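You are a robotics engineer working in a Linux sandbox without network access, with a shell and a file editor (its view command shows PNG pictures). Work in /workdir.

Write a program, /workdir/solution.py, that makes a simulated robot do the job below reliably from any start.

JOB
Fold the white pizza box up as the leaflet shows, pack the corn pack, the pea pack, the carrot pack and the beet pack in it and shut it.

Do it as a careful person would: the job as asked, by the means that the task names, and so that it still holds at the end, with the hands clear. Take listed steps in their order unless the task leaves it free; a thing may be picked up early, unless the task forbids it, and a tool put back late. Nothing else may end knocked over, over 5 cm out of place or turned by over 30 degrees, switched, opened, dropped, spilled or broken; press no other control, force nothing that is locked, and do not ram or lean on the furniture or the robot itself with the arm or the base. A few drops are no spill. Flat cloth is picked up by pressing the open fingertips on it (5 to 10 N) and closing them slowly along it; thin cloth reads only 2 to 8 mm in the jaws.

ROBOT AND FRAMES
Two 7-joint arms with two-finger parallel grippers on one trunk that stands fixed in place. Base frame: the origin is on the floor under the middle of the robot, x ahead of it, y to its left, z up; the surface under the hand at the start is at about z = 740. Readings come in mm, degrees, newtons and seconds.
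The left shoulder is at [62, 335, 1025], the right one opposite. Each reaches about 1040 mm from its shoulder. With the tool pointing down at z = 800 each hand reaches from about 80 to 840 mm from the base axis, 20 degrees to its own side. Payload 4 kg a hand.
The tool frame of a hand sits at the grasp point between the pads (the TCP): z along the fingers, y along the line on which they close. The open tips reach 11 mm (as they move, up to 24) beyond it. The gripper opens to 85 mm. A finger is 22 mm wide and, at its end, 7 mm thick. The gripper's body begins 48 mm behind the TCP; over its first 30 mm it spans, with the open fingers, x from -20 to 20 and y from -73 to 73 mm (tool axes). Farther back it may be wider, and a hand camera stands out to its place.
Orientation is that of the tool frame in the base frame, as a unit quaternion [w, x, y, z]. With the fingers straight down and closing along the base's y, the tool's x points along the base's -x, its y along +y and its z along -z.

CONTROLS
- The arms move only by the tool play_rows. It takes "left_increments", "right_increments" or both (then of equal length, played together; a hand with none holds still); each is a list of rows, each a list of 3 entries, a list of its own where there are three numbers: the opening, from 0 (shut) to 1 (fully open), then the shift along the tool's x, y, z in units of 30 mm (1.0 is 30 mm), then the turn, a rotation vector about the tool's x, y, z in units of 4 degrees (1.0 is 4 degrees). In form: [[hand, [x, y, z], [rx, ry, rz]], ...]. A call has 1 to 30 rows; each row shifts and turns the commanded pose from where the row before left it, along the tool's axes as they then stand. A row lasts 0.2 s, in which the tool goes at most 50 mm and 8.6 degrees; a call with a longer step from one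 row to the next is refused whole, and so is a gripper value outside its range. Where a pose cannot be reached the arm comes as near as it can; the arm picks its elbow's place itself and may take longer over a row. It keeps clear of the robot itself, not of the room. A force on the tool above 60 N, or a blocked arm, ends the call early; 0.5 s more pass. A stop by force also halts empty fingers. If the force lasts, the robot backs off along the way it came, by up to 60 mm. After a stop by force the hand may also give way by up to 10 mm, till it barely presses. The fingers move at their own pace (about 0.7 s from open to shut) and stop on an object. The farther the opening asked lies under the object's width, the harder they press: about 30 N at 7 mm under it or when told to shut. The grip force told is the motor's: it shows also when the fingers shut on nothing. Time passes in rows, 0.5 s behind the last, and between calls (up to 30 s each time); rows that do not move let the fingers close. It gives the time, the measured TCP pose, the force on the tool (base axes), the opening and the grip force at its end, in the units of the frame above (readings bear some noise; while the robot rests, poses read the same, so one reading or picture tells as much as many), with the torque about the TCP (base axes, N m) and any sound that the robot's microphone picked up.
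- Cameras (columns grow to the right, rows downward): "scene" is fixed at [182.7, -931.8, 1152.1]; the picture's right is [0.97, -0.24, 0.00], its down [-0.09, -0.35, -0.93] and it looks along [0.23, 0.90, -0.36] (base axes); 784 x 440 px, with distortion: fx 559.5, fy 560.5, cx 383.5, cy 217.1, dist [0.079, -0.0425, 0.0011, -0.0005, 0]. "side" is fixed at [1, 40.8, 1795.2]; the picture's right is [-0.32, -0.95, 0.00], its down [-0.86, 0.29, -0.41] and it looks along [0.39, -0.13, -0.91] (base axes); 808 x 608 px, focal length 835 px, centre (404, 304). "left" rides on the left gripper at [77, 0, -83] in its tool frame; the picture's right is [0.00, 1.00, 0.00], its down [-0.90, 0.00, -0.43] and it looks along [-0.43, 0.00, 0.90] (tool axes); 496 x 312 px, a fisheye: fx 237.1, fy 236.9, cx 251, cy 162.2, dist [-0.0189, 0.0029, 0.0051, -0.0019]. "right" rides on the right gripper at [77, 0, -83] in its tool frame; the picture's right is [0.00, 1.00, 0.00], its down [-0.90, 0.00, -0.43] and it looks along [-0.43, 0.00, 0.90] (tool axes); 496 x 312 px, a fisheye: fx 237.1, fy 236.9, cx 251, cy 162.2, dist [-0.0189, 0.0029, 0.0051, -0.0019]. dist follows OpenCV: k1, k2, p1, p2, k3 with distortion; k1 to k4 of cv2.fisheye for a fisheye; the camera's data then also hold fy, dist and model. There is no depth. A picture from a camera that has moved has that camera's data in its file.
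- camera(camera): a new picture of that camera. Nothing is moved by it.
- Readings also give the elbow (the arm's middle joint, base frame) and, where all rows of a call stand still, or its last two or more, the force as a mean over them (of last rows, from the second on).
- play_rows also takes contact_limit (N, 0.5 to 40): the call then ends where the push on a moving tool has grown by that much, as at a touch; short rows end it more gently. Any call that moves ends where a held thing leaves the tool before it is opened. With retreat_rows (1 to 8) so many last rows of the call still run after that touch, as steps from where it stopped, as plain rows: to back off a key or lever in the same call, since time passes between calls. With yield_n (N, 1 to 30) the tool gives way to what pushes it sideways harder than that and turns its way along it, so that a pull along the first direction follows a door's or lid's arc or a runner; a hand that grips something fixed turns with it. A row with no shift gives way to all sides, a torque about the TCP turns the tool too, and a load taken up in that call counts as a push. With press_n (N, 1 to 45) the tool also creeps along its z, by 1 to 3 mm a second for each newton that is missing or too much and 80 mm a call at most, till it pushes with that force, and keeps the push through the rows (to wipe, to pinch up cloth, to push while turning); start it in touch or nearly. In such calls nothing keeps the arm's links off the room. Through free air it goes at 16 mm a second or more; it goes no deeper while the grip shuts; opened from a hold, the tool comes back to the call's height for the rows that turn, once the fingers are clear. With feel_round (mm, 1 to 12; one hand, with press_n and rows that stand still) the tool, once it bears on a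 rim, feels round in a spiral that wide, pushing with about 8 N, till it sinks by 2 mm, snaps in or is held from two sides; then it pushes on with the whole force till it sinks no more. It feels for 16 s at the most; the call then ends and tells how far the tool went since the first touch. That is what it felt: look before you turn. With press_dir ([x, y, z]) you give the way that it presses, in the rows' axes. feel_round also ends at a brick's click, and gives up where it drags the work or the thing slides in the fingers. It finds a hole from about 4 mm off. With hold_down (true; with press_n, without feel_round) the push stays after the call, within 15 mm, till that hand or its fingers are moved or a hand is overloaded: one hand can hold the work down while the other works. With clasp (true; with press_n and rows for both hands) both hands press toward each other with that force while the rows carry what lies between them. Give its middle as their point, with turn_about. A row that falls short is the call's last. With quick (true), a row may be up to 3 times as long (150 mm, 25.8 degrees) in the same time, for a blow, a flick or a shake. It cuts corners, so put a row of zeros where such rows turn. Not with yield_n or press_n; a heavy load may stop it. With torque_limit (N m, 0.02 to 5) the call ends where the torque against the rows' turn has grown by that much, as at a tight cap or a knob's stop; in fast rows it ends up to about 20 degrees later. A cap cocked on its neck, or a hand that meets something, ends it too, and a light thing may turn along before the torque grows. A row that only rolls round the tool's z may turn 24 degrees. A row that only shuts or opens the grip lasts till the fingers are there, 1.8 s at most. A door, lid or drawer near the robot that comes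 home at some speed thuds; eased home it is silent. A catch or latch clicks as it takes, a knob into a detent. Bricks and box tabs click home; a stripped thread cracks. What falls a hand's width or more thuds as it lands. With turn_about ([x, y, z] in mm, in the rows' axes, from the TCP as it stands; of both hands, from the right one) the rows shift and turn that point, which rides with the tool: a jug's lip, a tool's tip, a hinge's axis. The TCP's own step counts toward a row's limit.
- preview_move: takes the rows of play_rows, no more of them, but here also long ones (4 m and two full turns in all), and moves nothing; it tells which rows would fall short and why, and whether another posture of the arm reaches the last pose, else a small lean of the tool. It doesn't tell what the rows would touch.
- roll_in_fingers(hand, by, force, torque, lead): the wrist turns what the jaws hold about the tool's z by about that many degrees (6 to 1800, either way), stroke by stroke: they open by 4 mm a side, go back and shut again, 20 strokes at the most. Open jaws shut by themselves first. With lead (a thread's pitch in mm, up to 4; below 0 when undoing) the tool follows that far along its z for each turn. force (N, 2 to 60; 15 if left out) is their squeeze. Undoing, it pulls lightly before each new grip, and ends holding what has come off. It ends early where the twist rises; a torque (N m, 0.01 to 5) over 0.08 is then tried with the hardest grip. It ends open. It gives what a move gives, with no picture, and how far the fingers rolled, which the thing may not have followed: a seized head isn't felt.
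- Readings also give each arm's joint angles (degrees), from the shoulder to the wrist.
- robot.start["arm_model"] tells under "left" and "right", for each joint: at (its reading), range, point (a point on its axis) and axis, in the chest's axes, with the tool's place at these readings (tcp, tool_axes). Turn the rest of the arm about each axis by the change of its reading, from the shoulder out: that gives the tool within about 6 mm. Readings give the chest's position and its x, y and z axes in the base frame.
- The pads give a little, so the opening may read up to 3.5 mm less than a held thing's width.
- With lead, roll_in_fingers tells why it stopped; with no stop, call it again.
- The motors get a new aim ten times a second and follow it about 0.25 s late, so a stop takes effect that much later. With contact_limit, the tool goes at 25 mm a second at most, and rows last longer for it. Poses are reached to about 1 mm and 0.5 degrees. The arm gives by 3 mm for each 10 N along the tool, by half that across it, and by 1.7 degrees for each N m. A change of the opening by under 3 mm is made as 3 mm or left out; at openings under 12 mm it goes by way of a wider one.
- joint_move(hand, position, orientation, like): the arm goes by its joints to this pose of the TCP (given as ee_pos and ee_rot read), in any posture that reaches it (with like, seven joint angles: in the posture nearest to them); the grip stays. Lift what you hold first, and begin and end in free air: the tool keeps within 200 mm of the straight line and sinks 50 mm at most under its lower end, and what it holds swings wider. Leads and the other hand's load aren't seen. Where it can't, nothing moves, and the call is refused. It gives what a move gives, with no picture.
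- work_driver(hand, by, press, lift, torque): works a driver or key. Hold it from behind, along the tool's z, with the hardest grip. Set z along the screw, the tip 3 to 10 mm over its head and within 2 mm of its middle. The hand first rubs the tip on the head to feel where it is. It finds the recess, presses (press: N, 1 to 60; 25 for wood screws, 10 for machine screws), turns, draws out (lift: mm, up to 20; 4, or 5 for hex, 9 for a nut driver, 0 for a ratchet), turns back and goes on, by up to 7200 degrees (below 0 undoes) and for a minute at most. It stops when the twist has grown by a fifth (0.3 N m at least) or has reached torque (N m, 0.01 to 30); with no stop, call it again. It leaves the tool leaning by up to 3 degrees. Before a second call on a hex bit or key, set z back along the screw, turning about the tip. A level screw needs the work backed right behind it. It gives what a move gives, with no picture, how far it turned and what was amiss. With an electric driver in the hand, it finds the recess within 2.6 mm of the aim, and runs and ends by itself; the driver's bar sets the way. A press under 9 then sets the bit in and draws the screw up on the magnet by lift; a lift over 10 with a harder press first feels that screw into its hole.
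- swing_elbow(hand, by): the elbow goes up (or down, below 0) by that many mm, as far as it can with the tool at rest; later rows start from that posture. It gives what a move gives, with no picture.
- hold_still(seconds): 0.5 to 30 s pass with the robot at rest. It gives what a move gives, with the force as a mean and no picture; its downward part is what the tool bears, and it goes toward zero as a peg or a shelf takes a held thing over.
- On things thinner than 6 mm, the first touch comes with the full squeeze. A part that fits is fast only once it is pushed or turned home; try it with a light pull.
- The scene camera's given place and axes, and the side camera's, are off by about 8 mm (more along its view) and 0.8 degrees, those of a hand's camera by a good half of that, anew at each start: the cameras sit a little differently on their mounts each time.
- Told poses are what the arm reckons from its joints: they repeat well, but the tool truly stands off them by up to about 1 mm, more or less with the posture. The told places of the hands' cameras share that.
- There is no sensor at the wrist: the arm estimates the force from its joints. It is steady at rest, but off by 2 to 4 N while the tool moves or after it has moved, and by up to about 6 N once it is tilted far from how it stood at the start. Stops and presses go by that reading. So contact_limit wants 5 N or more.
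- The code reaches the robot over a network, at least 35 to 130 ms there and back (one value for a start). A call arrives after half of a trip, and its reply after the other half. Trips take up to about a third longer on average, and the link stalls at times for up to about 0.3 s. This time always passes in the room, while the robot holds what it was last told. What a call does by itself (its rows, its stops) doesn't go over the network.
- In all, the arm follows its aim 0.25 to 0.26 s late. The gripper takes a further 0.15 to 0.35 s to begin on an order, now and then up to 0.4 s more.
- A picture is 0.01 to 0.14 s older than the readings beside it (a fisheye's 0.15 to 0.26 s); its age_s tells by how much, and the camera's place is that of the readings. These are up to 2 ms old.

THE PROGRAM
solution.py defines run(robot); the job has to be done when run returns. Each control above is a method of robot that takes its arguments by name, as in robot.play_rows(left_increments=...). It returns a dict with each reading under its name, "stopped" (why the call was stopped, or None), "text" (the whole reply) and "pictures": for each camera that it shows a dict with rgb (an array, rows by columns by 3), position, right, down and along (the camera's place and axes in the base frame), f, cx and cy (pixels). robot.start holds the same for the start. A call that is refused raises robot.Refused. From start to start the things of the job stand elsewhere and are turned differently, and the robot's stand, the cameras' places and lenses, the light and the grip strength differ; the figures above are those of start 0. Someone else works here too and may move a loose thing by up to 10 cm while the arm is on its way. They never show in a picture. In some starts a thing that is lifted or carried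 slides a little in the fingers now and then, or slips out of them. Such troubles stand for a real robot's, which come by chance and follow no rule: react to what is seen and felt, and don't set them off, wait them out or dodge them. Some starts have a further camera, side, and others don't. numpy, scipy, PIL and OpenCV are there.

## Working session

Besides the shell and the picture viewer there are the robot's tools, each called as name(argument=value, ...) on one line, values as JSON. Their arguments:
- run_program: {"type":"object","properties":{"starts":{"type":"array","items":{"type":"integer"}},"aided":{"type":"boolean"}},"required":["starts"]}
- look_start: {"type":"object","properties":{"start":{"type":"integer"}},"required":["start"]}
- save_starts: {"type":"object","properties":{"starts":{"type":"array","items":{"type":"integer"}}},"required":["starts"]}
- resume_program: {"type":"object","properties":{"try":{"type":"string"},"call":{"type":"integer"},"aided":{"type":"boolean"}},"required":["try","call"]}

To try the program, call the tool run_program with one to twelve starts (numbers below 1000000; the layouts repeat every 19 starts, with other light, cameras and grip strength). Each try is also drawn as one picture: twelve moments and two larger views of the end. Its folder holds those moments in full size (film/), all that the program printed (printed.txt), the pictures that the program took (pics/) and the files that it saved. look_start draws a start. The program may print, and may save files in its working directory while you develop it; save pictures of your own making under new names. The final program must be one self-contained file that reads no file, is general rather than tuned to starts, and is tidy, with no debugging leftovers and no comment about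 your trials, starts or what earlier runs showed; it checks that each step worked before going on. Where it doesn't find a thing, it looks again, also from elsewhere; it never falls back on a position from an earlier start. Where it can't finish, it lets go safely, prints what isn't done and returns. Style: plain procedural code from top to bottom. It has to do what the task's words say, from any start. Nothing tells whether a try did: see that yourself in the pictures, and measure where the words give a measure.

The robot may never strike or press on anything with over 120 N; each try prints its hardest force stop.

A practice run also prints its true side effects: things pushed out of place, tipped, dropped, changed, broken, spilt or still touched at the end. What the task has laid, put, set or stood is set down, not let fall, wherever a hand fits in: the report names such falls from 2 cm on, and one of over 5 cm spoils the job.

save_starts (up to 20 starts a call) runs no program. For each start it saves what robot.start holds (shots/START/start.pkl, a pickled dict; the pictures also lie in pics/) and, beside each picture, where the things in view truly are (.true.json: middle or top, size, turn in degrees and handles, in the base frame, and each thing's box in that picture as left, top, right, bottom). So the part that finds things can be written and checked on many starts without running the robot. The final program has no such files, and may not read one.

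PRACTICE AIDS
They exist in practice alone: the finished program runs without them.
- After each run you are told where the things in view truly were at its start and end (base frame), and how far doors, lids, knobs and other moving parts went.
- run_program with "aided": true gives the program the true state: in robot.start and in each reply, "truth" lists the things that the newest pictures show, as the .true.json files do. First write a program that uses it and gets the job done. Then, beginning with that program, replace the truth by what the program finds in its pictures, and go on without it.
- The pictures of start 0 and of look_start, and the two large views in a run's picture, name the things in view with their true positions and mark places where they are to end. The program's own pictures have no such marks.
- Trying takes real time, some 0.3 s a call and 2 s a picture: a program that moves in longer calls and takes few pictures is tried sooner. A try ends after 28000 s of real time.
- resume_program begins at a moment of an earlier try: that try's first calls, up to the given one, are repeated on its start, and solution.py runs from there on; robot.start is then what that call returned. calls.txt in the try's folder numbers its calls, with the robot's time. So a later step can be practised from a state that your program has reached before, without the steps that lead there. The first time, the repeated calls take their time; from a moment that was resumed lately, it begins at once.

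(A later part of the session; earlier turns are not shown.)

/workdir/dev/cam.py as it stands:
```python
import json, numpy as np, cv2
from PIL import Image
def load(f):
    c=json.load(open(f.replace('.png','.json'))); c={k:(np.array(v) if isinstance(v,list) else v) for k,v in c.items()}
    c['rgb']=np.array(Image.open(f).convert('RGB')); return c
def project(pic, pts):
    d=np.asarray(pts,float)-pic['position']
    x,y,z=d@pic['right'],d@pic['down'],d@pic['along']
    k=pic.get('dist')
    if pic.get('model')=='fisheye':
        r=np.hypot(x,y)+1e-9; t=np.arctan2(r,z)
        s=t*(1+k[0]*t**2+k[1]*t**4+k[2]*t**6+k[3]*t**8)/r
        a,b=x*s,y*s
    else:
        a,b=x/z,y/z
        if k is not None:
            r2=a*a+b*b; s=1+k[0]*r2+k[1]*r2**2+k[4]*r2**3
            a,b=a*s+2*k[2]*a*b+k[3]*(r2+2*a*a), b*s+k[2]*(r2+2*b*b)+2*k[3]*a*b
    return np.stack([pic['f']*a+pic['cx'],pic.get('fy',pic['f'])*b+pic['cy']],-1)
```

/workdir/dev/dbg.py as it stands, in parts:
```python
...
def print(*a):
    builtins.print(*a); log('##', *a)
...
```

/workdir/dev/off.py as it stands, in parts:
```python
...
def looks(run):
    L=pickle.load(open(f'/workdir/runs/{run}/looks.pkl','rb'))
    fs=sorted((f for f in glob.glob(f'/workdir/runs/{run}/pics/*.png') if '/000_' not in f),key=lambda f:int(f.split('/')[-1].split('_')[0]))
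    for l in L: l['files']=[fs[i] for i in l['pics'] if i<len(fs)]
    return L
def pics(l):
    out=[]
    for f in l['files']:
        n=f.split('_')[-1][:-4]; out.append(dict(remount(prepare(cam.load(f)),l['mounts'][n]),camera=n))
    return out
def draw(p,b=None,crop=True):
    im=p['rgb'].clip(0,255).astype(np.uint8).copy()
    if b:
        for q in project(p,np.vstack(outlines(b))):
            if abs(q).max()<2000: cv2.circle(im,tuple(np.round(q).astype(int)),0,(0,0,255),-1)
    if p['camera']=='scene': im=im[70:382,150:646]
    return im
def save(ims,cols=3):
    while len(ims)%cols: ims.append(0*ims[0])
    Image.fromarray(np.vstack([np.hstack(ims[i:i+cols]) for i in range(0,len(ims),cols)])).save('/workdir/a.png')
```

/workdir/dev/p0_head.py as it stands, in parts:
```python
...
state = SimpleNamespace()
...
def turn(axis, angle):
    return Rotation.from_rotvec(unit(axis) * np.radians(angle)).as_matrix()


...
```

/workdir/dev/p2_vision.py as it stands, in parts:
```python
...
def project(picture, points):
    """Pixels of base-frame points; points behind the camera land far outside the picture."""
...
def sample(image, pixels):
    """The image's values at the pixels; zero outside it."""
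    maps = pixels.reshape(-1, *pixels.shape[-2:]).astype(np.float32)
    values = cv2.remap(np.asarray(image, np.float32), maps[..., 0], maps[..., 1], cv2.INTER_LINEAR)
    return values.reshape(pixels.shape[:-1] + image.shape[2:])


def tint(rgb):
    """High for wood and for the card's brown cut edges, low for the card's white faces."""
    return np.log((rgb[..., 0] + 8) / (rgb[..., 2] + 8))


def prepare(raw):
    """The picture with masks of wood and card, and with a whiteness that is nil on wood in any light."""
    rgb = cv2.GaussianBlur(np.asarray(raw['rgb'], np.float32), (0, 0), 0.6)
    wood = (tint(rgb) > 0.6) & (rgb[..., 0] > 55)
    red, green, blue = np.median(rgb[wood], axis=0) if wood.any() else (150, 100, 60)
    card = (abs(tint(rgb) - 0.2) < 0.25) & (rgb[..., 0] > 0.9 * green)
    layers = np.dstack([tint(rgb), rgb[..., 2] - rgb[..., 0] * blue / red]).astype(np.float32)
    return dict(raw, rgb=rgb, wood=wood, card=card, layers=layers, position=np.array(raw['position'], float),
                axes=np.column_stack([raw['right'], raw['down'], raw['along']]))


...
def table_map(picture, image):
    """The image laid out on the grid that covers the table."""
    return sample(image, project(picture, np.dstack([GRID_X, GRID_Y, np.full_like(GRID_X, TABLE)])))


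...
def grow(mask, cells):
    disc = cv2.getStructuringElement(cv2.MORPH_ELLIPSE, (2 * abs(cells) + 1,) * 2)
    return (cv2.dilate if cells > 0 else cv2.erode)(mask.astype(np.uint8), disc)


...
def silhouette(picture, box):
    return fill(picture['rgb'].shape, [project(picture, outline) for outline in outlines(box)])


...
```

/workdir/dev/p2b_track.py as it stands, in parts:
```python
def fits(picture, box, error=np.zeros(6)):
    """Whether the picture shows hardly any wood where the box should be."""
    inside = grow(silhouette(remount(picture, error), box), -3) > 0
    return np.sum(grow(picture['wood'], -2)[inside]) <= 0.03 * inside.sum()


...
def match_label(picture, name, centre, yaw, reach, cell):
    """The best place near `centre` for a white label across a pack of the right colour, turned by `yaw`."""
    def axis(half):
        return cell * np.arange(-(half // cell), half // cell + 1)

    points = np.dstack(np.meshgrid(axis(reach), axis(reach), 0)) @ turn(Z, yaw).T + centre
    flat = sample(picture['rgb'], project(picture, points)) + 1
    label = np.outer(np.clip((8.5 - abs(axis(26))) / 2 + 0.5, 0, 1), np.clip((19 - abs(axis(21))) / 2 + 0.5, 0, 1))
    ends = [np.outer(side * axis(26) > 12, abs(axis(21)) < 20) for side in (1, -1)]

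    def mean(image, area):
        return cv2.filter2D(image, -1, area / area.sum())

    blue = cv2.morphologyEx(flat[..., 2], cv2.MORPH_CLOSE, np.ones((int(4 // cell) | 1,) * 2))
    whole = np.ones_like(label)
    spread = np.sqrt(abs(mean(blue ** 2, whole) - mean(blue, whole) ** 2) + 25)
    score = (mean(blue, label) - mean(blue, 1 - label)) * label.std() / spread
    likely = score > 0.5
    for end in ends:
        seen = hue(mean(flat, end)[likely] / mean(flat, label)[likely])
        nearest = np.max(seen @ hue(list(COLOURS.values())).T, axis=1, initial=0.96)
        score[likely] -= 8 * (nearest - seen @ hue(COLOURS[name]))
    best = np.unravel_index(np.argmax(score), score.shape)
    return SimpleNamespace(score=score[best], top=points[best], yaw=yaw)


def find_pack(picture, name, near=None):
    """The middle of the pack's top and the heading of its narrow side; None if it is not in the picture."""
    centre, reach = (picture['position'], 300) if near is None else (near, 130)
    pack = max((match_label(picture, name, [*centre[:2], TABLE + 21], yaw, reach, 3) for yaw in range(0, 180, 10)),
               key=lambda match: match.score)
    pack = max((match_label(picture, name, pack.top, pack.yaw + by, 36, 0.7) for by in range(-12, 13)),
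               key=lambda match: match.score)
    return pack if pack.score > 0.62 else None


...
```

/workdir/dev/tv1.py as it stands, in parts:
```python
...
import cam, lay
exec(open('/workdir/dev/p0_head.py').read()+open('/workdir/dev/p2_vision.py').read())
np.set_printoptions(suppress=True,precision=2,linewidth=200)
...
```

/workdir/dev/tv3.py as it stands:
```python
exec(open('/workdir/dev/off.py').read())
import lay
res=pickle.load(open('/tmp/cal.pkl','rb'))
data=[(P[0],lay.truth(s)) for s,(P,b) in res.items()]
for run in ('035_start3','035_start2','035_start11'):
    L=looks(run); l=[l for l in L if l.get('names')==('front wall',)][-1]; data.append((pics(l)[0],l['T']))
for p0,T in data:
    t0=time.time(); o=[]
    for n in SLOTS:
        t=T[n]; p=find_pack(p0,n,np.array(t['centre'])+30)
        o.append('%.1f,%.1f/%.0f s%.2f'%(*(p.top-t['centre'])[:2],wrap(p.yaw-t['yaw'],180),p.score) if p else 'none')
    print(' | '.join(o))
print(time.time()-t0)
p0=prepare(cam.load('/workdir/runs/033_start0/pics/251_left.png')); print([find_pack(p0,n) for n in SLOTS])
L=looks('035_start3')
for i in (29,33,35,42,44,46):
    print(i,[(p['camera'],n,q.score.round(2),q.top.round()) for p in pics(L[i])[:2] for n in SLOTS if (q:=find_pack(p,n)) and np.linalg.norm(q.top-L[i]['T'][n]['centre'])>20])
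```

```bash
cd /workdir && python3 - <<'E'
s=open('dev/p2b_track.py').read()
s=s.replace('''    likely = score > 0.5
''','''    score -= 3 * np.maximum(picture['wood_tint'] - 0.8 - tint(mean(flat, label)), 0)
    likely = score > 0.5
''').replace("pack.score > 0.62","pack.score > 0.68")
open('dev/p2b_track.py','w').write(s)
s=open('dev/p2_vision.py').read()
s=s.replace('''layers=layers, position=np.array(raw['position'], float),
                axes=''','''layers=layers, wood_tint=tint(np.array([red, green, blue])),
                position=np.array(raw['position'], float), axes=''')
open('dev/p2_vision.py','w').write(s)
E
python3 dev/tv3.py | cut -c1-110 | tail -10; ./mk
```

```text
1100 solution.py
Traceback (most recent call last):
  File "/workdir/dev/tv3.py", line 10, in <module>
    t=T[n]; p=find_pack(p0,n,np.array(t['centre'])+30)
              ~~~~~~~~~^^^^^^^^^^^^^^^^^^^^^^^^^^^^^^^
  File "<string>", line 558, in find_pack
  File "<string>", line 558, in <genexpr>
  File "<string>", line 545, in match_label
KeyError: 'wood_tint'
```

run_program(starts=[5,9,14], aided=true)

```text
start 5: the program ran to its end; ended at 747 s after 518 calls; force stops 0; side effects: none; picture: runs/036_start5/film.png
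truly, at the start (base frame, mm): white pizza box middle [419.0, -124.0, 741.0], turned -167.0 degrees; corn pack middle [320.0, 223.0, 753.0], turned -2.0 degrees; white pizza box inside top [419.0, -126.0, 743.0], turned -167.0 degrees; pea pack middle [397.0, 216.0, 753.0], turned -7.0 degrees; carrot pack middle [328.0, 318.0, 753.0], turned -9.0 degrees; beet pack middle [406.0, 312.0, 753.0], turned -3.0 degrees; white pizza box front wall middle [394.0, -15.0, 741.0], turned to -0.0 degrees (shut 90.0, open 0.0); white pizza box wall top middle [388.0, 13.0, 741.0], turned to -0.0 degrees (shut 90.0, open 0.0); white pizza box right front ear middle [290.0, -38.0, 741.0], turned to -0.0 degrees (shut 90.0, open 0.0); white pizza box inner wall middle [382.0, 40.0, 741.0], turned to 0.0 degrees (shut 90.0, open 0.0); white pizza box right side middle [315.0, -148.0, 741.0], turned to -0.0 degrees (shut 90.0, open 0.0); white pizza box left front ear middle [498.0, 9.0, 741.0], turned to -0.0 degrees (shut 90.0, open 0.0); white pizza box left side middle [523.0, -100.0, 741.0], turned to -0.0 degrees (shut 90.0, open 0.0); pack tray middle [363.0, 267.0, 745.0], turned -5.0 degrees; white pizza box back wall middle [444.0, -233.0, 741.0], turned to -0.0 degrees (shut 90.0, open 0.0); white pizza box right back ear middle [340.0, -256.0, 741.0], turned to 0.0 degrees (shut 90.0, open 0.0)
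truly, at the end (base frame, mm): white pizza box middle [399.0, -44.0, 741.0], turned 180.0 degrees; corn pack middle [362.0, -72.0, 752.0], turned 90.0 degrees; white pizza box inside top [399.0, -46.0, 743.0], turned 180.0 degrees; pea pack middle [436.0, -74.0, 752.0], turned -90.0 degrees; carrot pack middle [331.0, 346.0, 753.0], turned -9.0 degrees; beet pack middle [406.0, 312.0, 753.0], turned -3.0 degrees; white pizza box lid flap middle [398.0, -260.0, 923.0], turned to 55.3 degrees (shut 90.0, open 0.0); white pizza box lid middle [399.0, -218.0, 838.0], turned to 14.7 degrees (shut 90.0, open 0.0); white pizza box left lid wing middle [473.0, -205.0, 852.0], turned to 96.7 degrees (shut 90.0, open 0.0); white pizza box right lid wing middle [324.0, -204.0, 852.0], turned to 96.0 degrees (shut 90.0, open 0.0); pack tray middle [363.0, 268.0, 745.0], turned -5.0 degrees; white pizza box back wall middle [399.0, -150.0, 757.0], turned to 38.7 degrees (shut 90.0, open 0.0); white pizza box left back ear middle [453.0, -129.0, 767.0], turned to 87.7 degrees (shut 90.0, open 0.0); white pizza box right back ear middle [345.0, -128.0, 767.0], turned to 88.4 degrees (shut 90.0, open 0.0); white pizza box wall top middle [400.0, 39.0, 792.0], turned to 87.1 degrees (shut 90.0, open 0.0); white pizza box left side middle [481.0, -44.0, 767.0], turned to 89.3 degrees (shut 90.0, open 0.0)
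truly, parts that move: white pizza box front wall turns from 90 (shut) to 0 (open) degrees: -0 at the start, -0 to 91.3 on the way, 89.4 at the end; white pizza box wall top turns from 90 (shut) to 0 (open) degrees: -0 at the start, -0 to 91.9 on the way, 87.1 at the end; white pizza box right front ear turns from 90 (shut) to 0 (open) degrees: -0 at the start, -18 to 157.8 on the way, 89.6 at the end; white pizza box inner wall turns from 90 (shut) to 0 (open) degrees: 0 at the start, 0 to 120.3 on the way, 92.1 at the end; white pizza box right side turns from 90 (shut) to 0 (open) degrees: -0 at the start, -0 to 142.6 on the way, 89.3 at the end; white pizza box left front ear turns from 90 (shut) to 0 (open) degrees: -0 at the start, -13.5 to 156.6 on the way, 89.6 at the end; white pizza box left side turns from 90 (shut) to 0 (open) degrees: -0 at the start, -0 to 141.1 on the way, 89.3 at the end; white pizza box back wall turns from 90 (shut) to 0 (open) degrees: -0 at the start, -1.1 to 39.5 on the way, 38.7 at the end
Setback: the corn pack is not where it was
Setback: the carrot pack has slipped out
Setback: the carrot pack has slipped out
Setback: the carrot pack is not where it was
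Setback: the carrot pack is not where it was
Giving up: it went wrong again and again. Not done: pack the carrot pack, pack the beet pack, shut the lid

start 9: the program ran to its end; ended at 695 s after 487 calls; force stops 0; side effects: none; picture: runs/036_start9/film.png
truly, at the start (base frame, mm): white pizza box middle [350.0, -94.0, 741.0], turned -165.0 degrees; corn pack middle [276.0, 314.0, 753.0], turned -86.0 degrees; white pizza box inside top [351.0, -96.0, 743.0], turned -165.0 degrees; pea pack middle [277.0, 236.0, 753.0], turned -91.0 degrees; carrot pack middle [372.0, 315.0, 753.0], turned -93.0 degrees; beet pack middle [373.0, 237.0, 753.0], turned -87.0 degrees; white pizza box front wall middle [321.0, 14.0, 741.0], turned to -0.0 degrees (shut 90.0, open 0.0); white pizza box left front ear middle [424.0, 42.0, 741.0], turned to -0.0 degrees (shut 90.0, open 0.0); white pizza box wall top middle [314.0, 41.0, 741.0], turned to -0.0 degrees (shut 90.0, open 0.0); white pizza box left side middle [453.0, -66.0, 741.0], turned to -0.0 degrees (shut 90.0, open 0.0); white pizza box inner wall middle [306.0, 68.0, 741.0], turned to 0.0 degrees (shut 90.0, open 0.0); white pizza box right front ear middle [218.0, -13.0, 741.0], turned to -0.0 degrees (shut 90.0, open 0.0); white pizza box right side middle [247.0, -122.0, 741.0], turned to -0.0 degrees (shut 90.0, open 0.0); white pizza box back wall middle [380.0, -202.0, 741.0], turned to -0.0 degrees (shut 90.0, open 0.0); white pizza box left back ear middle [482.0, -174.0, 741.0], turned to 0.0 degrees (shut 90.0, open 0.0); box folding leaflet middle [660.0, -98.0, 873.0], turned -79.0 degrees
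truly, at the end (base frame, mm): white pizza box middle [398.0, -76.0, 741.0], turned 180.0 degrees; corn pack middle [276.0, 314.0, 753.0], turned -86.0 degrees; white pizza box inside top [398.0, -78.0, 743.0], turned 180.0 degrees; pea pack middle [277.0, 236.0, 753.0], turned -91.0 degrees; carrot pack middle [372.0, 315.0, 753.0], turned -93.0 degrees; beet pack middle [373.0, 237.0, 753.0], turned -87.0 degrees; white pizza box lid flap middle [397.0, -297.0, 918.0], turned to 52.8 degrees (shut 90.0, open 0.0); white pizza box inner wall middle [399.0, 44.0, 785.0], turned to 68.9 degrees (shut 90.0, open 0.0); white pizza box lid middle [397.0, -254.0, 833.0], turned to 21.6 degrees (shut 90.0, open 0.0); white pizza box wall top middle [400.0, 59.0, 764.0], turned to 40.6 degrees (shut 90.0, open 0.0); white pizza box left lid wing middle [472.0, -241.0, 847.0], turned to 96.8 degrees (shut 90.0, open 0.0); white pizza box right lid wing middle [322.0, -240.0, 847.0], turned to 96.4 degrees (shut 90.0, open 0.0); white pizza box front wall middle [399.0, 34.0, 751.0], turned to 22.2 degrees (shut 90.0, open 0.0); white pizza box left front ear middle [454.0, 8.0, 770.0], turned to 88.1 degrees (shut 90.0, open 0.0); white pizza box right front ear middle [344.0, 9.0, 770.0], turned to 88.5 degrees (shut 90.0, open 0.0); pack tray middle [324.0, 276.0, 745.0], turned -89.0 degrees
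truly, parts that move: white pizza box front wall turns from 90 (shut) to 0 (open) degrees: -0 at the start, -0 to 91.8 on the way, 22.2 at the end; white pizza box left front ear turns from 90 (shut) to 0 (open) degrees: -0 at the start, -14.9 to 156.9 on the way, 88.1 at the end; white pizza box wall top turns from 90 (shut) to 0 (open) degrees: -0 at the start, -0 to 75.1 on the way, 40.6 at the end; white pizza box left side turns from 90 (shut) to 0 (open) degrees: -0 at the start, -0 to 141.7 on the way, 83.7 at the end; white pizza box inner wall turns from 90 (shut) to 0 (open) degrees: 0 at the start, 0 to 119.4 on the way, 68.9 at the end; white pizza box right front ear turns from 90 (shut) to 0 (open) degrees: -0 at the start, -13.2 to 157.3 on the way, 88.5 at the end; white pizza box right side turns from 90 (shut) to 0 (open) degrees: -0 at the start, -0 to 140.9 on the way, 83.3 at the end; white pizza box back wall turns from 90 (shut) to 0 (open) degrees: -0 at the start, -1.1 to 31.8 on the way, 31.5 at the end
Setback: the right hand does not get where it should
Setback: the box does not look as it should
Setback: the box does not look as it should
Setback: the box does not look as it should
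Setback: the box does not look as it should
Giving up: it went wrong again and again. Not done: raise the back wall, pack the corn pack, pack the pea pack, pack the carrot pack, pack the beet pack, shut the lid

start 14: the program ran to its end; ended at 624 s after 446 calls; force stops 0; side effects: none; picture: runs/036_start14/film.png
truly, at the start (base frame, mm): white pizza box middle [483.0, -72.0, 741.0], turned 180.0 degrees; corn pack middle [463.0, 331.0, 753.0], turned -167.0 degrees; white pizza box inside top [483.0, -74.0, 743.0], turned 180.0 degrees; pea pack middle [386.0, 318.0, 753.0], turned -172.0 degrees; carrot pack middle [478.0, 237.0, 753.0], turned -174.0 degrees; beet pack middle [401.0, 224.0, 753.0], turned -168.0 degrees; white pizza box left side middle [589.0, -72.0, 741.0], turned to -0.0 degrees (shut 90.0, open 0.0); white pizza box back wall middle [483.0, -184.0, 741.0], turned to -0.0 degrees (shut 90.0, open 0.0); white pizza box left back ear middle [589.0, -183.0, 741.0], turned to 0.0 degrees (shut 90.0, open 0.0); box folding leaflet middle [762.0, -56.0, 873.0], turned -107.0 degrees; white pizza box front wall middle [483.0, 40.0, 741.0], turned to -0.0 degrees (shut 90.0, open 0.0); white pizza box right side middle [376.0, -72.0, 741.0], turned to -0.0 degrees (shut 90.0, open 0.0); white pizza box left front ear middle [589.0, 40.0, 741.0], turned to -0.0 degrees (shut 90.0, open 0.0); white pizza box right back ear middle [376.0, -183.0, 741.0], turned to 0.0 degrees (shut 90.0, open 0.0); white pizza box wall top middle [483.0, 68.0, 741.0], turned to -0.0 degrees (shut 90.0, open 0.0); white pizza box lid middle [483.0, -290.0, 741.0], turned to 0.0 degrees (shut 90.0, open 0.0)
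truly, at the end (base frame, mm): white pizza box middle [420.0, -40.0, 741.0], turned 180.0 degrees; corn pack middle [463.0, 331.0, 753.0], turned -167.0 degrees; white pizza box inside top [420.0, -42.0, 743.0], turned 180.0 degrees; pea pack middle [386.0, 318.0, 753.0], turned -172.0 degrees; carrot pack middle [478.0, 237.0, 753.0], turned -174.0 degrees; beet pack middle [401.0, 224.0, 753.0], turned -168.0 degrees; white pizza box lid flap middle [419.0, -270.0, 913.0], turned to 55.3 degrees (shut 90.0, open 0.0); white pizza box right lid wing middle [345.0, -209.0, 846.0], turned to 97.5 degrees (shut 90.0, open 0.0); white pizza box lid middle [419.0, -221.0, 831.0], turned to 14.7 degrees (shut 90.0, open 0.0); white pizza box left lid wing middle [494.0, -209.0, 846.0], turned to 97.1 degrees (shut 90.0, open 0.0); white pizza box wall top middle [420.0, 44.0, 792.0], turned to 89.5 degrees (shut 90.0, open 0.0); white pizza box inner wall middle [420.0, 40.0, 767.0], turned to 89.7 degrees (shut 90.0, open 0.0); white pizza box front wall middle [420.0, 47.0, 767.0], turned to 89.4 degrees (shut 90.0, open 0.0); white pizza box right front ear middle [368.0, 44.0, 767.0], turned to 89.6 degrees (shut 90.0, open 0.0); white pizza box left front ear middle [473.0, 43.0, 767.0], turned to 89.6 degrees (shut 90.0, open 0.0); white pizza box right side middle [338.0, -40.0, 767.0], turned to 89.5 degrees (shut 90.0, open 0.0)
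truly, parts that move: white pizza box left side turns from 90 (shut) to 0 (open) degrees: -0 at the start, -0 to 142.3 on the way, 89.5 at the end; white pizza box back wall turns from 90 (shut) to 0 (open) degrees: -0 at the start, -1.1 to 0.1 on the way, -0.1 at the end; white pizza box left back ear turns from 90 (shut) to 0 (open) degrees: 0 at the start, -17.2 to 157.8 on the way, 88.4 at the end; white pizza box front wall turns from 90 (shut) to 0 (open) degrees: -0 at the start, -0 to 91.6 on the way, 89.4 at the end; white pizza box right side turns from 90 (shut) to 0 (open) degrees: -0 at the start, -0 to 142.1 on the way, 89.5 at the end; white pizza box left front ear turns from 90 (shut) to 0 (open) degrees: -0 at the start, -17.3 to 155.7 on the way, 89.6 at the end; white pizza box right back ear turns from 90 (shut) to 0 (open) degrees: 0 at the start, -16.6 to 158.3 on the way, 89 at the end; white pizza box wall top turns from 90 (shut) to 0 (open) degrees: -0 at the start, -0 to 92.9 on the way, 89.5 at the end
Setback: the arm was stopped: stopped in row 5 (left hand): the arm was blocked (hand on something outside); the commanded pose is now the measured one
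Setback: the box does not look as it should
Setback: the box does not look as it should
Setback: the box does not look as it should
Setback: the box does not look as it should
Giving up: it went wrong again and again. Not done: raise the back wall, pack the corn pack, pack the pea pack, pack the carrot pack, pack the beet pack, shut the lid
```

```bash
cd /workdir && ./lg 9 'roll_inner|press_tabs|##|FRW:' | head -32 | cut -c1-150; echo; ./lg 9 | grep -B7 -m1 '##' | cut -c1-150; echo; ./lg 14 | grep -B14 -A3 -m1 '##'| cut -c1-150
```

```text
## Setback: the right hand does not get where it should
  LOOK 30 395.8,-128.8/181.2 moved 1.3 FRW:-0  err -0.2,0.2/0.2  (0.4s) 
  LOOK 31 396.9,-130.6/181.5 moved 2.7 FRW:47  err -0.1,-0.6/0.5  (0.4s) 
256 357s roll_inner_wall:5 L tip -49,-199,122 F 1,3,1 w85.3 q 6,35,1,119,-72,49,54  
257 358s roll_inner_wall:6 L tip -50,-192,50 F 1,3,1 w46.4  
258 361s roll_inner_wall:7 L tip -51,-83,63 F -1,-1,1 w47.3 FFE=97 NFE=96 FRW=91 WT=12 IW=28 
259 364s roll_inner_wall:8 L tip -51,-69,42 F -0,-2,10 w48.4 FFE=108 NFE=107 FRW=92 WT=56 IW=34 
260 366s roll_inner_wall:10 L tip -51,-70,45 F 3,-2,21 w40.9 FS=85 NS=85 FFE=106 NFE=106 WT=47 IW=52 
261 367s roll_inner_wall:10 L tip -51,-71,45 F 6,-5,22 w36.8 FFE=101 NFE=101 FRW=91 WT=26 IW=85 
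262 368s roll_inner_wall:10 L tip -51,-79,34 F -2,2,9 w19.7 FS=86 NS=86 FFE=91 NFE=91 FRW=90 WT=53 IW=99 
263 370s roll_inner_wall:10 L tip -51,-82,30 F 3,-5,16 w13.3 FS=87 NS=87 FFE=90 NFE=90 WT=58 IW=112 box=398,-130/181 
264 371s press_tabs_home:5 R tip 3,20,76 F 0,-1,-3 w0.0 FS=88 NS=88 WT=57 IW=119 box=397,-133/181 STOP stopped in row 3 (left hand): the held thing le
265 373s press_tabs_home:5 L tip -51,-84,24 F 1,3,4 w10.7 R tip 62,-79,70 F 1,-2,-2 w0.0 box=397,-130/181 
266 374s press_tabs_home:6 R tip 62,-78,54 F 1,-0,2 w0.0  
267 375s press_tabs_home:8 R tip 62,-78,54 F 2,-0,10 w0.0  
268 376s press_tabs_home:8 R tip 62,-78,54 F 3,1,14 w0.0 WT=62 IW=116 
269 377s press_tabs_home:8 R tip 62,-79,53 F 5,3,25 w0.0 WT=70 IW=109 BW=-1 
270 377s press_tabs_home:8 R tip 62,-79,53 F 7,4,34 w0.0  
271 379s press_tabs_home:9 L tip -52,-85,22 F -1,0,-0 w9.6 WT=73 IW=107 
272 380s press_tabs_home:11 R tip 62,-79,52 F 7,6,44 w0.0 WT=74 IW=106 box=397,-129/181 
273 380s press_tabs_home:12 R tip 62,-78,80 F 0,-2,-1 w0.0 FS=89 NS=89 WT=75 IW=105 BW=0 box=396,-131/181 
274 382s press_tabs_home:13 L tip -51,-84,24 F 1,1,-0 w40.3 FS=88 NS=88 WT=73 IW=106 box=396,-130/181 
275 385s press_tabs_home:14 R tip -1,131,131 F 2,-2,0 w85.3  
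276 386s press_tabs_home:15 L tip -50,-84,121 F -0,2,1 w40.3  
277 388s press_tabs_home:16 L tip 0,-83,130 F -1,3,1 w40.3 q 47,35,-2,88,1,58,-51  
  LOOK 32 396.1,-130.0/181.2 moved 1.8 FRW:89  err 0.1,0.0/0.2 WT+17 IW-16 (0.4s) 
## Setback: the box does not look as it should
## Setback: the box does not look as it should
## Setback: the box does not look as it should
## Setback: the box does not look as it should
## Giving up: it went wrong again and again. Not done: raise the back wall, pack the corn pack, pack the pea pack, pack the carrot pack, pack the beet

134 183s turn_ear_in:12 R tip -56,48,23 F 1,-1,-0 w0.0  
135 186s turn_ear_in:13 R tip -43,108,80 F 1,-2,-1 w0.0 FBE=88 
136 187s tries:3 R tip -59,90,105 F 2,-1,-1 w0.0  
  LOOK 15 380.4,-134.2/181.5 moved 0.8 FBE:88  err 0.4,-0.2/-0.5  (0.4s) 
140 190s tries:3 R tip 60,90,105 F 2,0,-1 w0.0  
  LOOK 16 380.6,-134.1/181.3 moved 0.7 NBE:-1  err 0.6,-0.1/-0.7 FS+4 (0.4s) 
144 194s turn_ear_in:11 R tip 120,120,53 F 1,-1,-0 w0.0 box=380,-135/182 
## Setback: the right hand does not get where it should

269 370s hold:9 R tip -15,271,104 F -1,-0,1 w0.0  
  LOOK 30 408.4,-43.6/179.9 moved 1.2  err 0.4,0.4/-0.1  (0.1s) 
273 372s hold:12 R tip -14,269,12 F -1,-1,0 w0.0  
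274 374s hold:13 R tip -15,270,7 F 2,-1,15 w0.0  
275 375s hold:14 R tip -15,270,7 F 6,0,45 w0.0  
276 375s hold:16 R tip -15,270,7 F 2,1,44 w0.0  
277 378s tries:3 L tip 66,208,116 F -3,1,1 w85.3  
  LOOK 31 408.0,-43.8/179.8 moved 0.5 NW:-0  err -0.0,0.2/-0.2  (0.3s) 
281 380s pry:2 L tip 82,208,12 F -0,1,1 w85.3  
282 381s pry:3 L tip 83,208,7 F -1,2,3 w85.3  
283 383s pry:6 L tip 83,208,1 F 15,-5,9 w85.5  
284 385s pry:12 L tip 83,208,1 F 18,1,-7 w85.5  
285 388s pry:12 L tip 83,208,6 F 21,7,-13 w85.5  
286 390s pry:12 L tip 83,209,10 F -1,2,1 w85.3 box=408,-45/180 STOP stopped in row 5 (left hand): the arm was blocked (hand on something outside); the
## Setback: the arm was stopped: stopped in row 5 (left hand): the arm was blocked (hand on something outside); the commanded pose is now the measured
287 392s let_go:10 L tip 124,211,184 F 0,2,1 w85.3 box=408,-44/180 
288 394s let_go:10 R tip -14,344,161 F -1,0,1 w0.0  
289 395s overview:5 L tip 124,211,248 F -0,3,1 w85.3  
```

```bash
cd /workdir && ./lg 5 'pack|PACK|##' | cut -c1-130 | grep -v 'seek_pack\|take_pack:3 \|put_pack_in:1[67]'
```

```text
  PACK 44 corn pack 319.0,222.1/-3 s0.80 err -1.0,-0.9/-1 
  PACK 45 corn pack None None 
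## Setback: the corn pack is not where it was
  PACK 49 corn pack 318.7,222.0/-2 s0.82 err -1.3,-1.0/0 
  PACK 50 corn pack 320.1,221.3/0 s0.71 err 0.1,-1.7/2 
417 596s take_pack:9 L tip 82,-263,38 F -2,-3,0 w66.3  
418 597s take_pack:10 L tip 80,-262,12 F -0,-2,2 w66.3  
419 599s take_pack:11 L tip 80,-262,8 F -0,-1,2 w47.3 corn=321,223,753/-1/0 
420 603s put_pack_in:8 L tip 34,32,75 F 1,-1,-2 w47.3 BW=39 corn=363,-73,820/89/0 
424 605s put_pack_in:13 L tip 35,30,24 F -1,-3,1 w47.3 corn=361,-72,768/89/1 
425 606s put_pack_in:14 L tip 35,30,10 F -0,-3,2 w47.3 corn=362,-72,755/89/1 
426 608s put_pack_in:15 L tip 35,30,12 F -0,-3,2 w53.3 corn=362,-72,752/90/0 
  PACK 52 corn pack 363.1,-73.0/91 s0.83 err 1.1,-1.0/1 
  PACK 53 pea pack 397.0,215.2/-7 s0.80 err 0.0,-0.8/0 
  PACK 54 pea pack 397.0,215.2/174 s0.73 err 0.0,-0.8/1 
434 621s take_pack:9 L tip 4,-258,37 F 0,-1,-0 w66.0  
435 623s take_pack:10 L tip 5,-259,12 F 1,-2,1 w66.0  
436 625s take_pack:11 L tip 5,-258,8 F 2,-1,1 w47.3 pea =396,216,753/-6/0 
437 629s put_pack_in:8 L tip -35,31,75 F 1,-3,1 w47.3 pea =436,-74,820/-90/0 
441 630s put_pack_in:13 L tip -35,30,24 F 1,-2,-0 w47.3 pea =436,-74,769/-91/1 
442 632s put_pack_in:14 L tip -36,31,10 F -0,-1,1 w47.3 pea =436,-74,755/-91/1 
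443 633s put_pack_in:15 L tip -36,31,11 F -0,-2,1 w53.3 pea =436,-74,752/-90/0 
  PACK 56 pea pack 434.9,-74.4/90 s0.85 err -1.1,-0.4/0 
  PACK 57 carrot pack None None 
  PACK 58 carrot pack 326.4,318.4/171 s0.83 err -1.6,0.4/0 
  PACK 59 carrot pack 303.8,349.8/81 s0.74 err -24.2,31.8/-90 
  PACK 60 carrot pack 327.2,317.5/172 s0.84 err -0.8,-0.5/1 
  PACK 61 carrot pack 303.4,349.9/81 s0.75 err -24.6,31.9/-90 
457 660s take_pack:9 L tip 97,-393,37 F -0,-3,0 w66.0 ELBOW 374  
458 662s take_pack:10 L tip 97,-393,22 F -1,-3,2 w66.3 ELBOW 372 carr=328,319,753/-9/0 STOP stopped in row 6 (left hand): the forc
459 664s take_pack:11 L tip 96,-391,20 F -1,-0,11 w46.8 ELBOW 374 carr=331,335,753/-9/0 
460 667s put_pack_in:8 L tip 36,-33,72 F -0,-2,0 w43.7 carr=330,335,753/-9/0 
## Setback: the carrot pack has slipped out
  PACK 63 carrot pack None None 
  PACK 64 carrot pack 328.8,335.3/171 s0.84 err -1.2,0.3/0 
  PACK 65 carrot pack 304.8,364.6/86 s0.73 err -25.2,29.6/-85 
  PACK 66 carrot pack 329.8,334.2/172 s0.84 err -0.2,-0.8/1 
  PACK 67 carrot pack 305.2,365.0/85 s0.73 err -24.8,30.0/-86 
481 699s take_pack:9 L tip 96,-407,38 F 0,-1,1 w66.0 ELBOW 371  
482 701s take_pack:10 L tip 96,-406,22 F 0,-1,3 w66.3 ELBOW 374  STOP stopped in row 6 (left hand): the force on the tool changed 
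483 702s take_pack:11 L tip 96,-406,21 F 1,-1,14 w45.2 ELBOW 381 carr=331,346,753/-9/0 
484 705s put_pack_in:8 L tip 37,-33,75 F -1,-2,-0 w43.7  
## Setback: the carrot pack has slipped out
  PACK 69 carrot pack None None 
  PACK 70 carrot pack 329.4,345.8/172 s0.85 err -1.6,-0.2/1 
  PACK 71 carrot pack None None 
## Setback: the carrot pack is not where it was
  PACK 73 carrot pack None None 
  PACK 74 carrot pack 329.4,346.1/170 s0.84 err -1.6,0.1/-1 
  PACK 75 carrot pack None None 
## Setback: the carrot pack is not where it was
## Giving up: it went wrong again and again. Not done: pack the carrot pack, pack the beet pack, shut the lid
```

```bash
cd /workdir && ./lg 14 'SPOT|LOOK 2[5-9]|LOOK 3' | cut -c1-100; ./lg 9 'SPOT' | cut -c1-20; cat > /tmp/t.py <<'E'
exec(open('/workdir/dev/off.py').read())
L=looks('036_start14'); i=[i for i,l in enumerate(L) if l['locked']][0]; l=L[i]; P=pics(l); state.box=l['after']
ims=[draw(p,state.box) for p in P]
for p in P:
    m=table_map(p,p['wood'])*120+table_map(p,grow(silhouette(p,state.box),3))*120
    ims.append(np.dstack([cv2.resize(m.T[::-1,::-1].astype(np.uint8),(496,312))]*3))
l=L[32]; ims+=[draw(p,l['before']) for p in pics(l)]; print([fits(p,l['before']) for p in pics(l)])
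L=looks('036_start5'); ims+=[draw(pics(L[i])[-1]) for i in (45,57,59)]
save(ims)
E
python3 /tmp/t.py
```

```text
  SPOT 428.0 -108.0 mounts [ 0.7  0.6 -1.9  0.4  0.4 -0.1] [ 1.6  4.4  0.8  0.1 -0.7  0.1] [-2.3  1.
  LOOK 3 438.8,-103.1/179.8 moved 0.2  err -1.2,-0.1/-0.2  (0.1s) 
  LOOK 25 437.7,-112.9/179.9 moved 3.7 FRW:47  err -0.3,0.1/-0.1  (0.4s) 
  LOOK 26 437.6,-110.7/179.5 moved 3.0 FRW:92  err -0.4,0.3/0.5  (0.4s) 
  LOOK 27 437.8,-110.6/179.5 moved 0.3  err -0.2,0.4/0.5  (0.1s) 
  SPOT 408.0 -44.0 mounts [ 0.7  0.6 -1.9  0.4  0.4 -0.1] [ 1.6  4.4  0.8  0.1 -0.7  0.1] [-2.3  1.3
  LOOK 28 437.4,-110.5/179.5 moved 0.5  err -0.6,0.5/0.5  (0.1s) 
  LOOK 29 407.7,-43.1/180.0 moved 1.0  err -0.3,0.9/-0.0  (0.1s) 
  LOOK 30 408.4,-43.6/179.9 moved 1.2  err 0.4,0.4/-0.1  (0.1s) 
  LOOK 31 408.0,-43.8/179.8 moved 0.5 NW:-0  err -0.0,0.2/-0.2  (0.3s) 
  LOOK 32 407.9,-43.3/179.9 moved 0.7  err -0.1,0.7/-0.1  (0.1s) 
  SPOT 408.0 -44.0 mounts [ 0.7  0.6 -1.9  0.4  0.4 -0.1] [ 1.6  4.4  0.8  0.1 -0.7  0.1] [-2.3  1.3
  LOOK 33 408.4,-43.4/179.8 moved 0.8  err 0.4,0.6/-0.2  (0.1s) 
  LOOK 34 407.8,-43.7/179.8 moved 0.7 NW:-1  err -0.2,0.3/-0.2  (0.3s) 
  LOOK 35 415.3,-44.2/178.8 moved 10.1  err 0.3,0.8/-0.2 NW+25 (0.1s) 
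  LOOK 36 414.5,-43.9/178.9 moved 1.3 NW:98  err -0.5,1.1/-0.1  (0.3s) 
  LOOK 37 414.4,-45.2/178.7 moved 1.9  err 0.4,-0.2/-0.3  (0.1s) 
  LOOK 38 416.7,-48.7/178.7 moved 4.2 FW:0  err 0.7,0.3/-0.3  (0.3s) 
  LOOK 39 418.4,-49.5/178.1 moved 3.6  err 0.4,0.5/0.1 FW+15 (0.1s) 
  SPOT 380.0 -132.0 
  SPOT 400.0 -128.0 
  SPOT 400.0 -44.0 m
  SPOT 400.0 -44.0 m
  SPOT 400.0 -44.0 m
  SPOT 400.0 -44.0 m
[np.True_, np.True_, np.True_]
```

View /workdir/a.png

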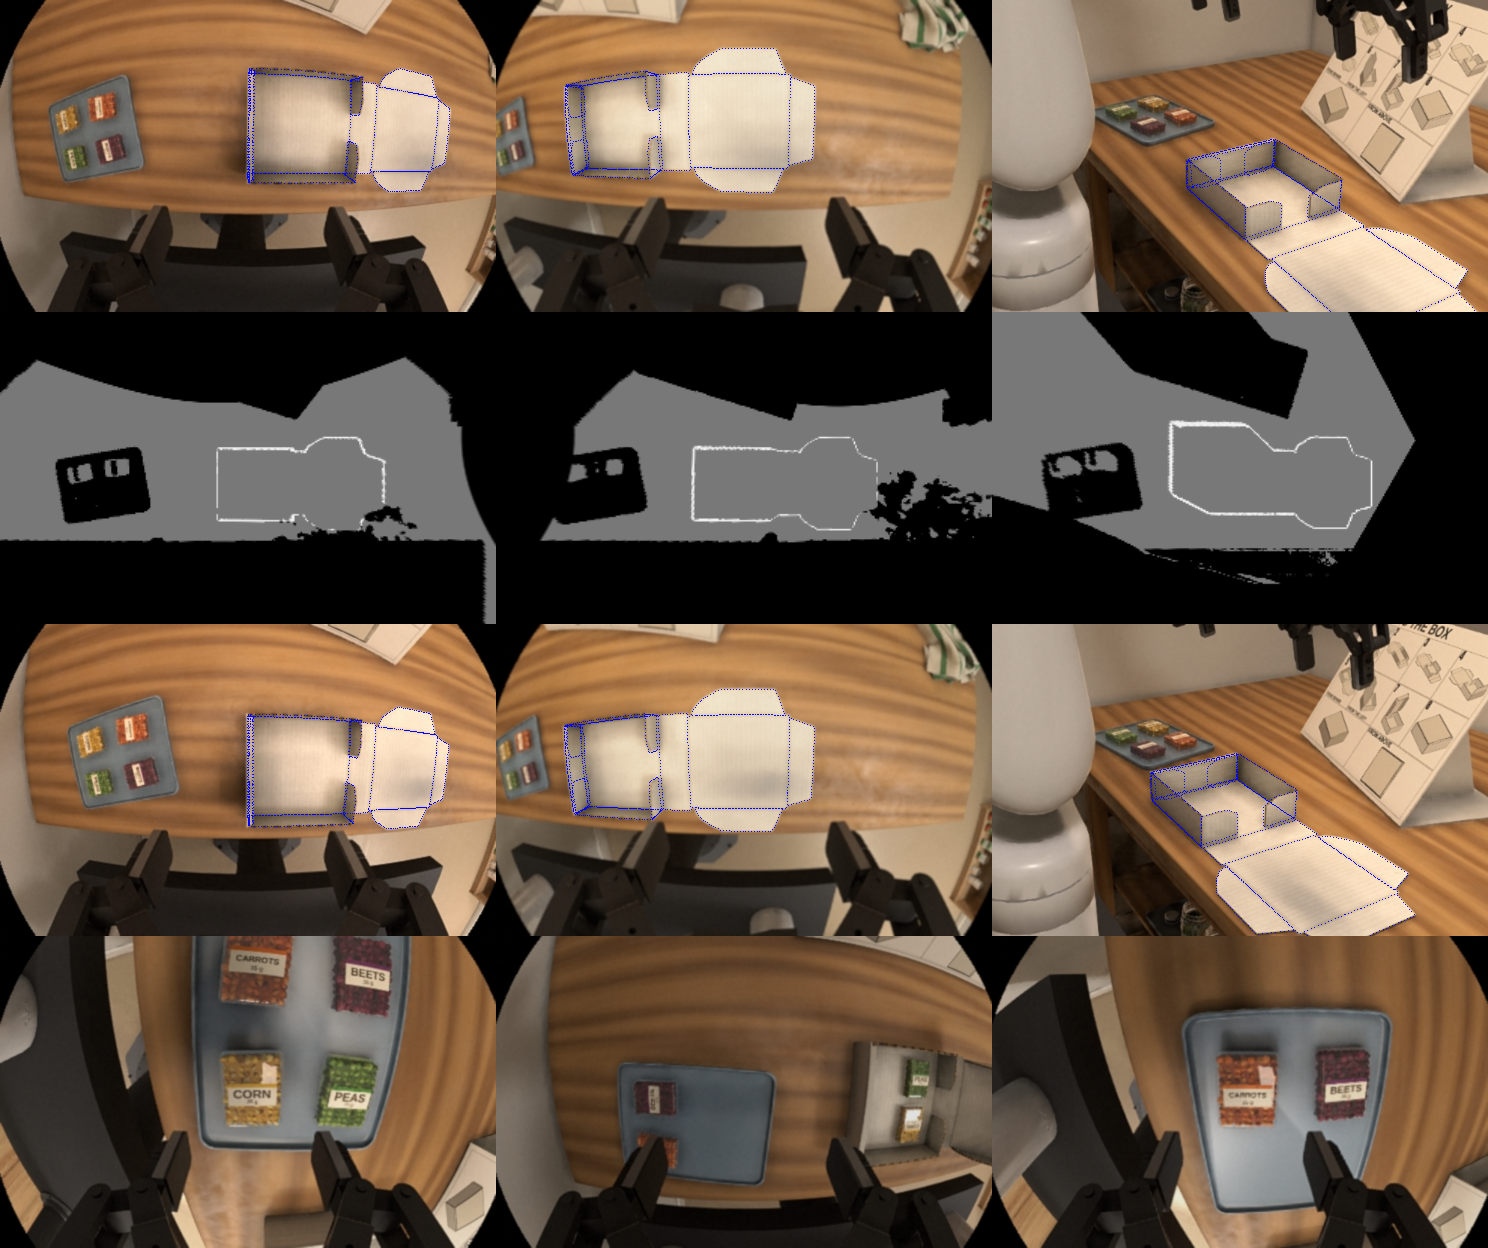

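```bash
cd /workdir && cat > /tmp/t.py <<'E'
exec(open('/workdir/dev/off.py').read())
L=looks('036_start5'); X,Y=np.meshgrid(np.arange(-40,40.1,.5),np.arange(-40,40.1,.5)); A=[]
for i,c,yaw in ((59,(303.8,349.8),81),(59,(327.2,317.5),171),(45,(319,222),-2),(50,(319,222),-2),(54,(397,215),-7),(71,(330,346),171),(52,(363,-73),90),(44,(319,222),-2),(58,(327,318),171)):
    p=pics(L[i])[-1]; f=sample(p['rgb'],project(p,np.dstack([X,Y,0*X])@turn(Z,yaw).T+[*c,761])); A.append(f)
    lab=f[(abs(X)<18)&(abs(Y)<8)].mean(0)
    print(i,lab.round(),tint(lab).round(2),p['wood_tint'].round(2),*[(f[(abs(X)<20)&(s*Y>12)&(s*Y<26)].mean(0)/lab) for s in(1,-1)],match_label(p,L[i]['name'],[*c,761],yaw,36,.7))
Image.fromarray(np.hstack(A).astype(np.uint8)).save('a.png')
E
python3 /tmp/t.py
```

```text
59 [107. 107. 108.] -0.01 0.8 [0.81 0.63 0.5 ] [0.84 0.58 0.46] namespace(score=np.float64(0.7402826081187384), top=array([303.8, 349.8, 761. ]), yaw=81)
59 [189. 167. 141.] 0.28 0.8 [0.77 0.54 0.47] [0.72 0.55 0.51] namespace(score=np.float64(0.7319664633987458), top=array([323.  , 282.02, 761.  ]), yaw=171)
45 [169. 150. 123.] 0.3 0.8 [0.86 0.77 0.64] [0.91 0.8  0.57] namespace(score=np.float64(0.6005825760287061), top=array([319.7 , 221.98, 761.  ]), yaw=-2)
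50 [188. 169. 140.] 0.28 0.8 [0.84 0.73 0.54] [0.88 0.76 0.52] namespace(score=np.float64(0.7145494496920559), top=array([319.68, 221.28, 761.  ]), yaw=-2)
54 [177. 165. 140.] 0.22 0.78 [0.55 0.61 0.5 ] [0.56 0.64 0.49] namespace(score=np.float64(0.72942858593283), top=array([397., 215., 761.]), yaw=-7)
71 [189. 160. 131.] 0.35 0.79 [0.77 0.54 0.47] [0.75 0.6  0.57] namespace(score=np.float64(0.779477363464955), top=array([326.49, 310.41, 761.  ]), yaw=171)
52 [185. 166. 137.] 0.29 0.8 [0.67 0.56 0.36] [0.84 0.71 0.42] namespace(score=np.float64(0.8292488019244972), top=array([363., -73., 761.]), yaw=90)
44 [134. 117.  92.] 0.35 0.76 [0.81 0.69 0.46] [0.87 0.75 0.51] namespace(score=np.float64(0.8017496394610489), top=array([319., 222., 761.]), yaw=-2)
58 [147. 123. 101.] 0.35 0.76 [0.73 0.48 0.37] [0.73 0.48 0.38] namespace(score=np.float64(0.8333758779235062), top=array([327., 318., 761.]), yaw=171)
```

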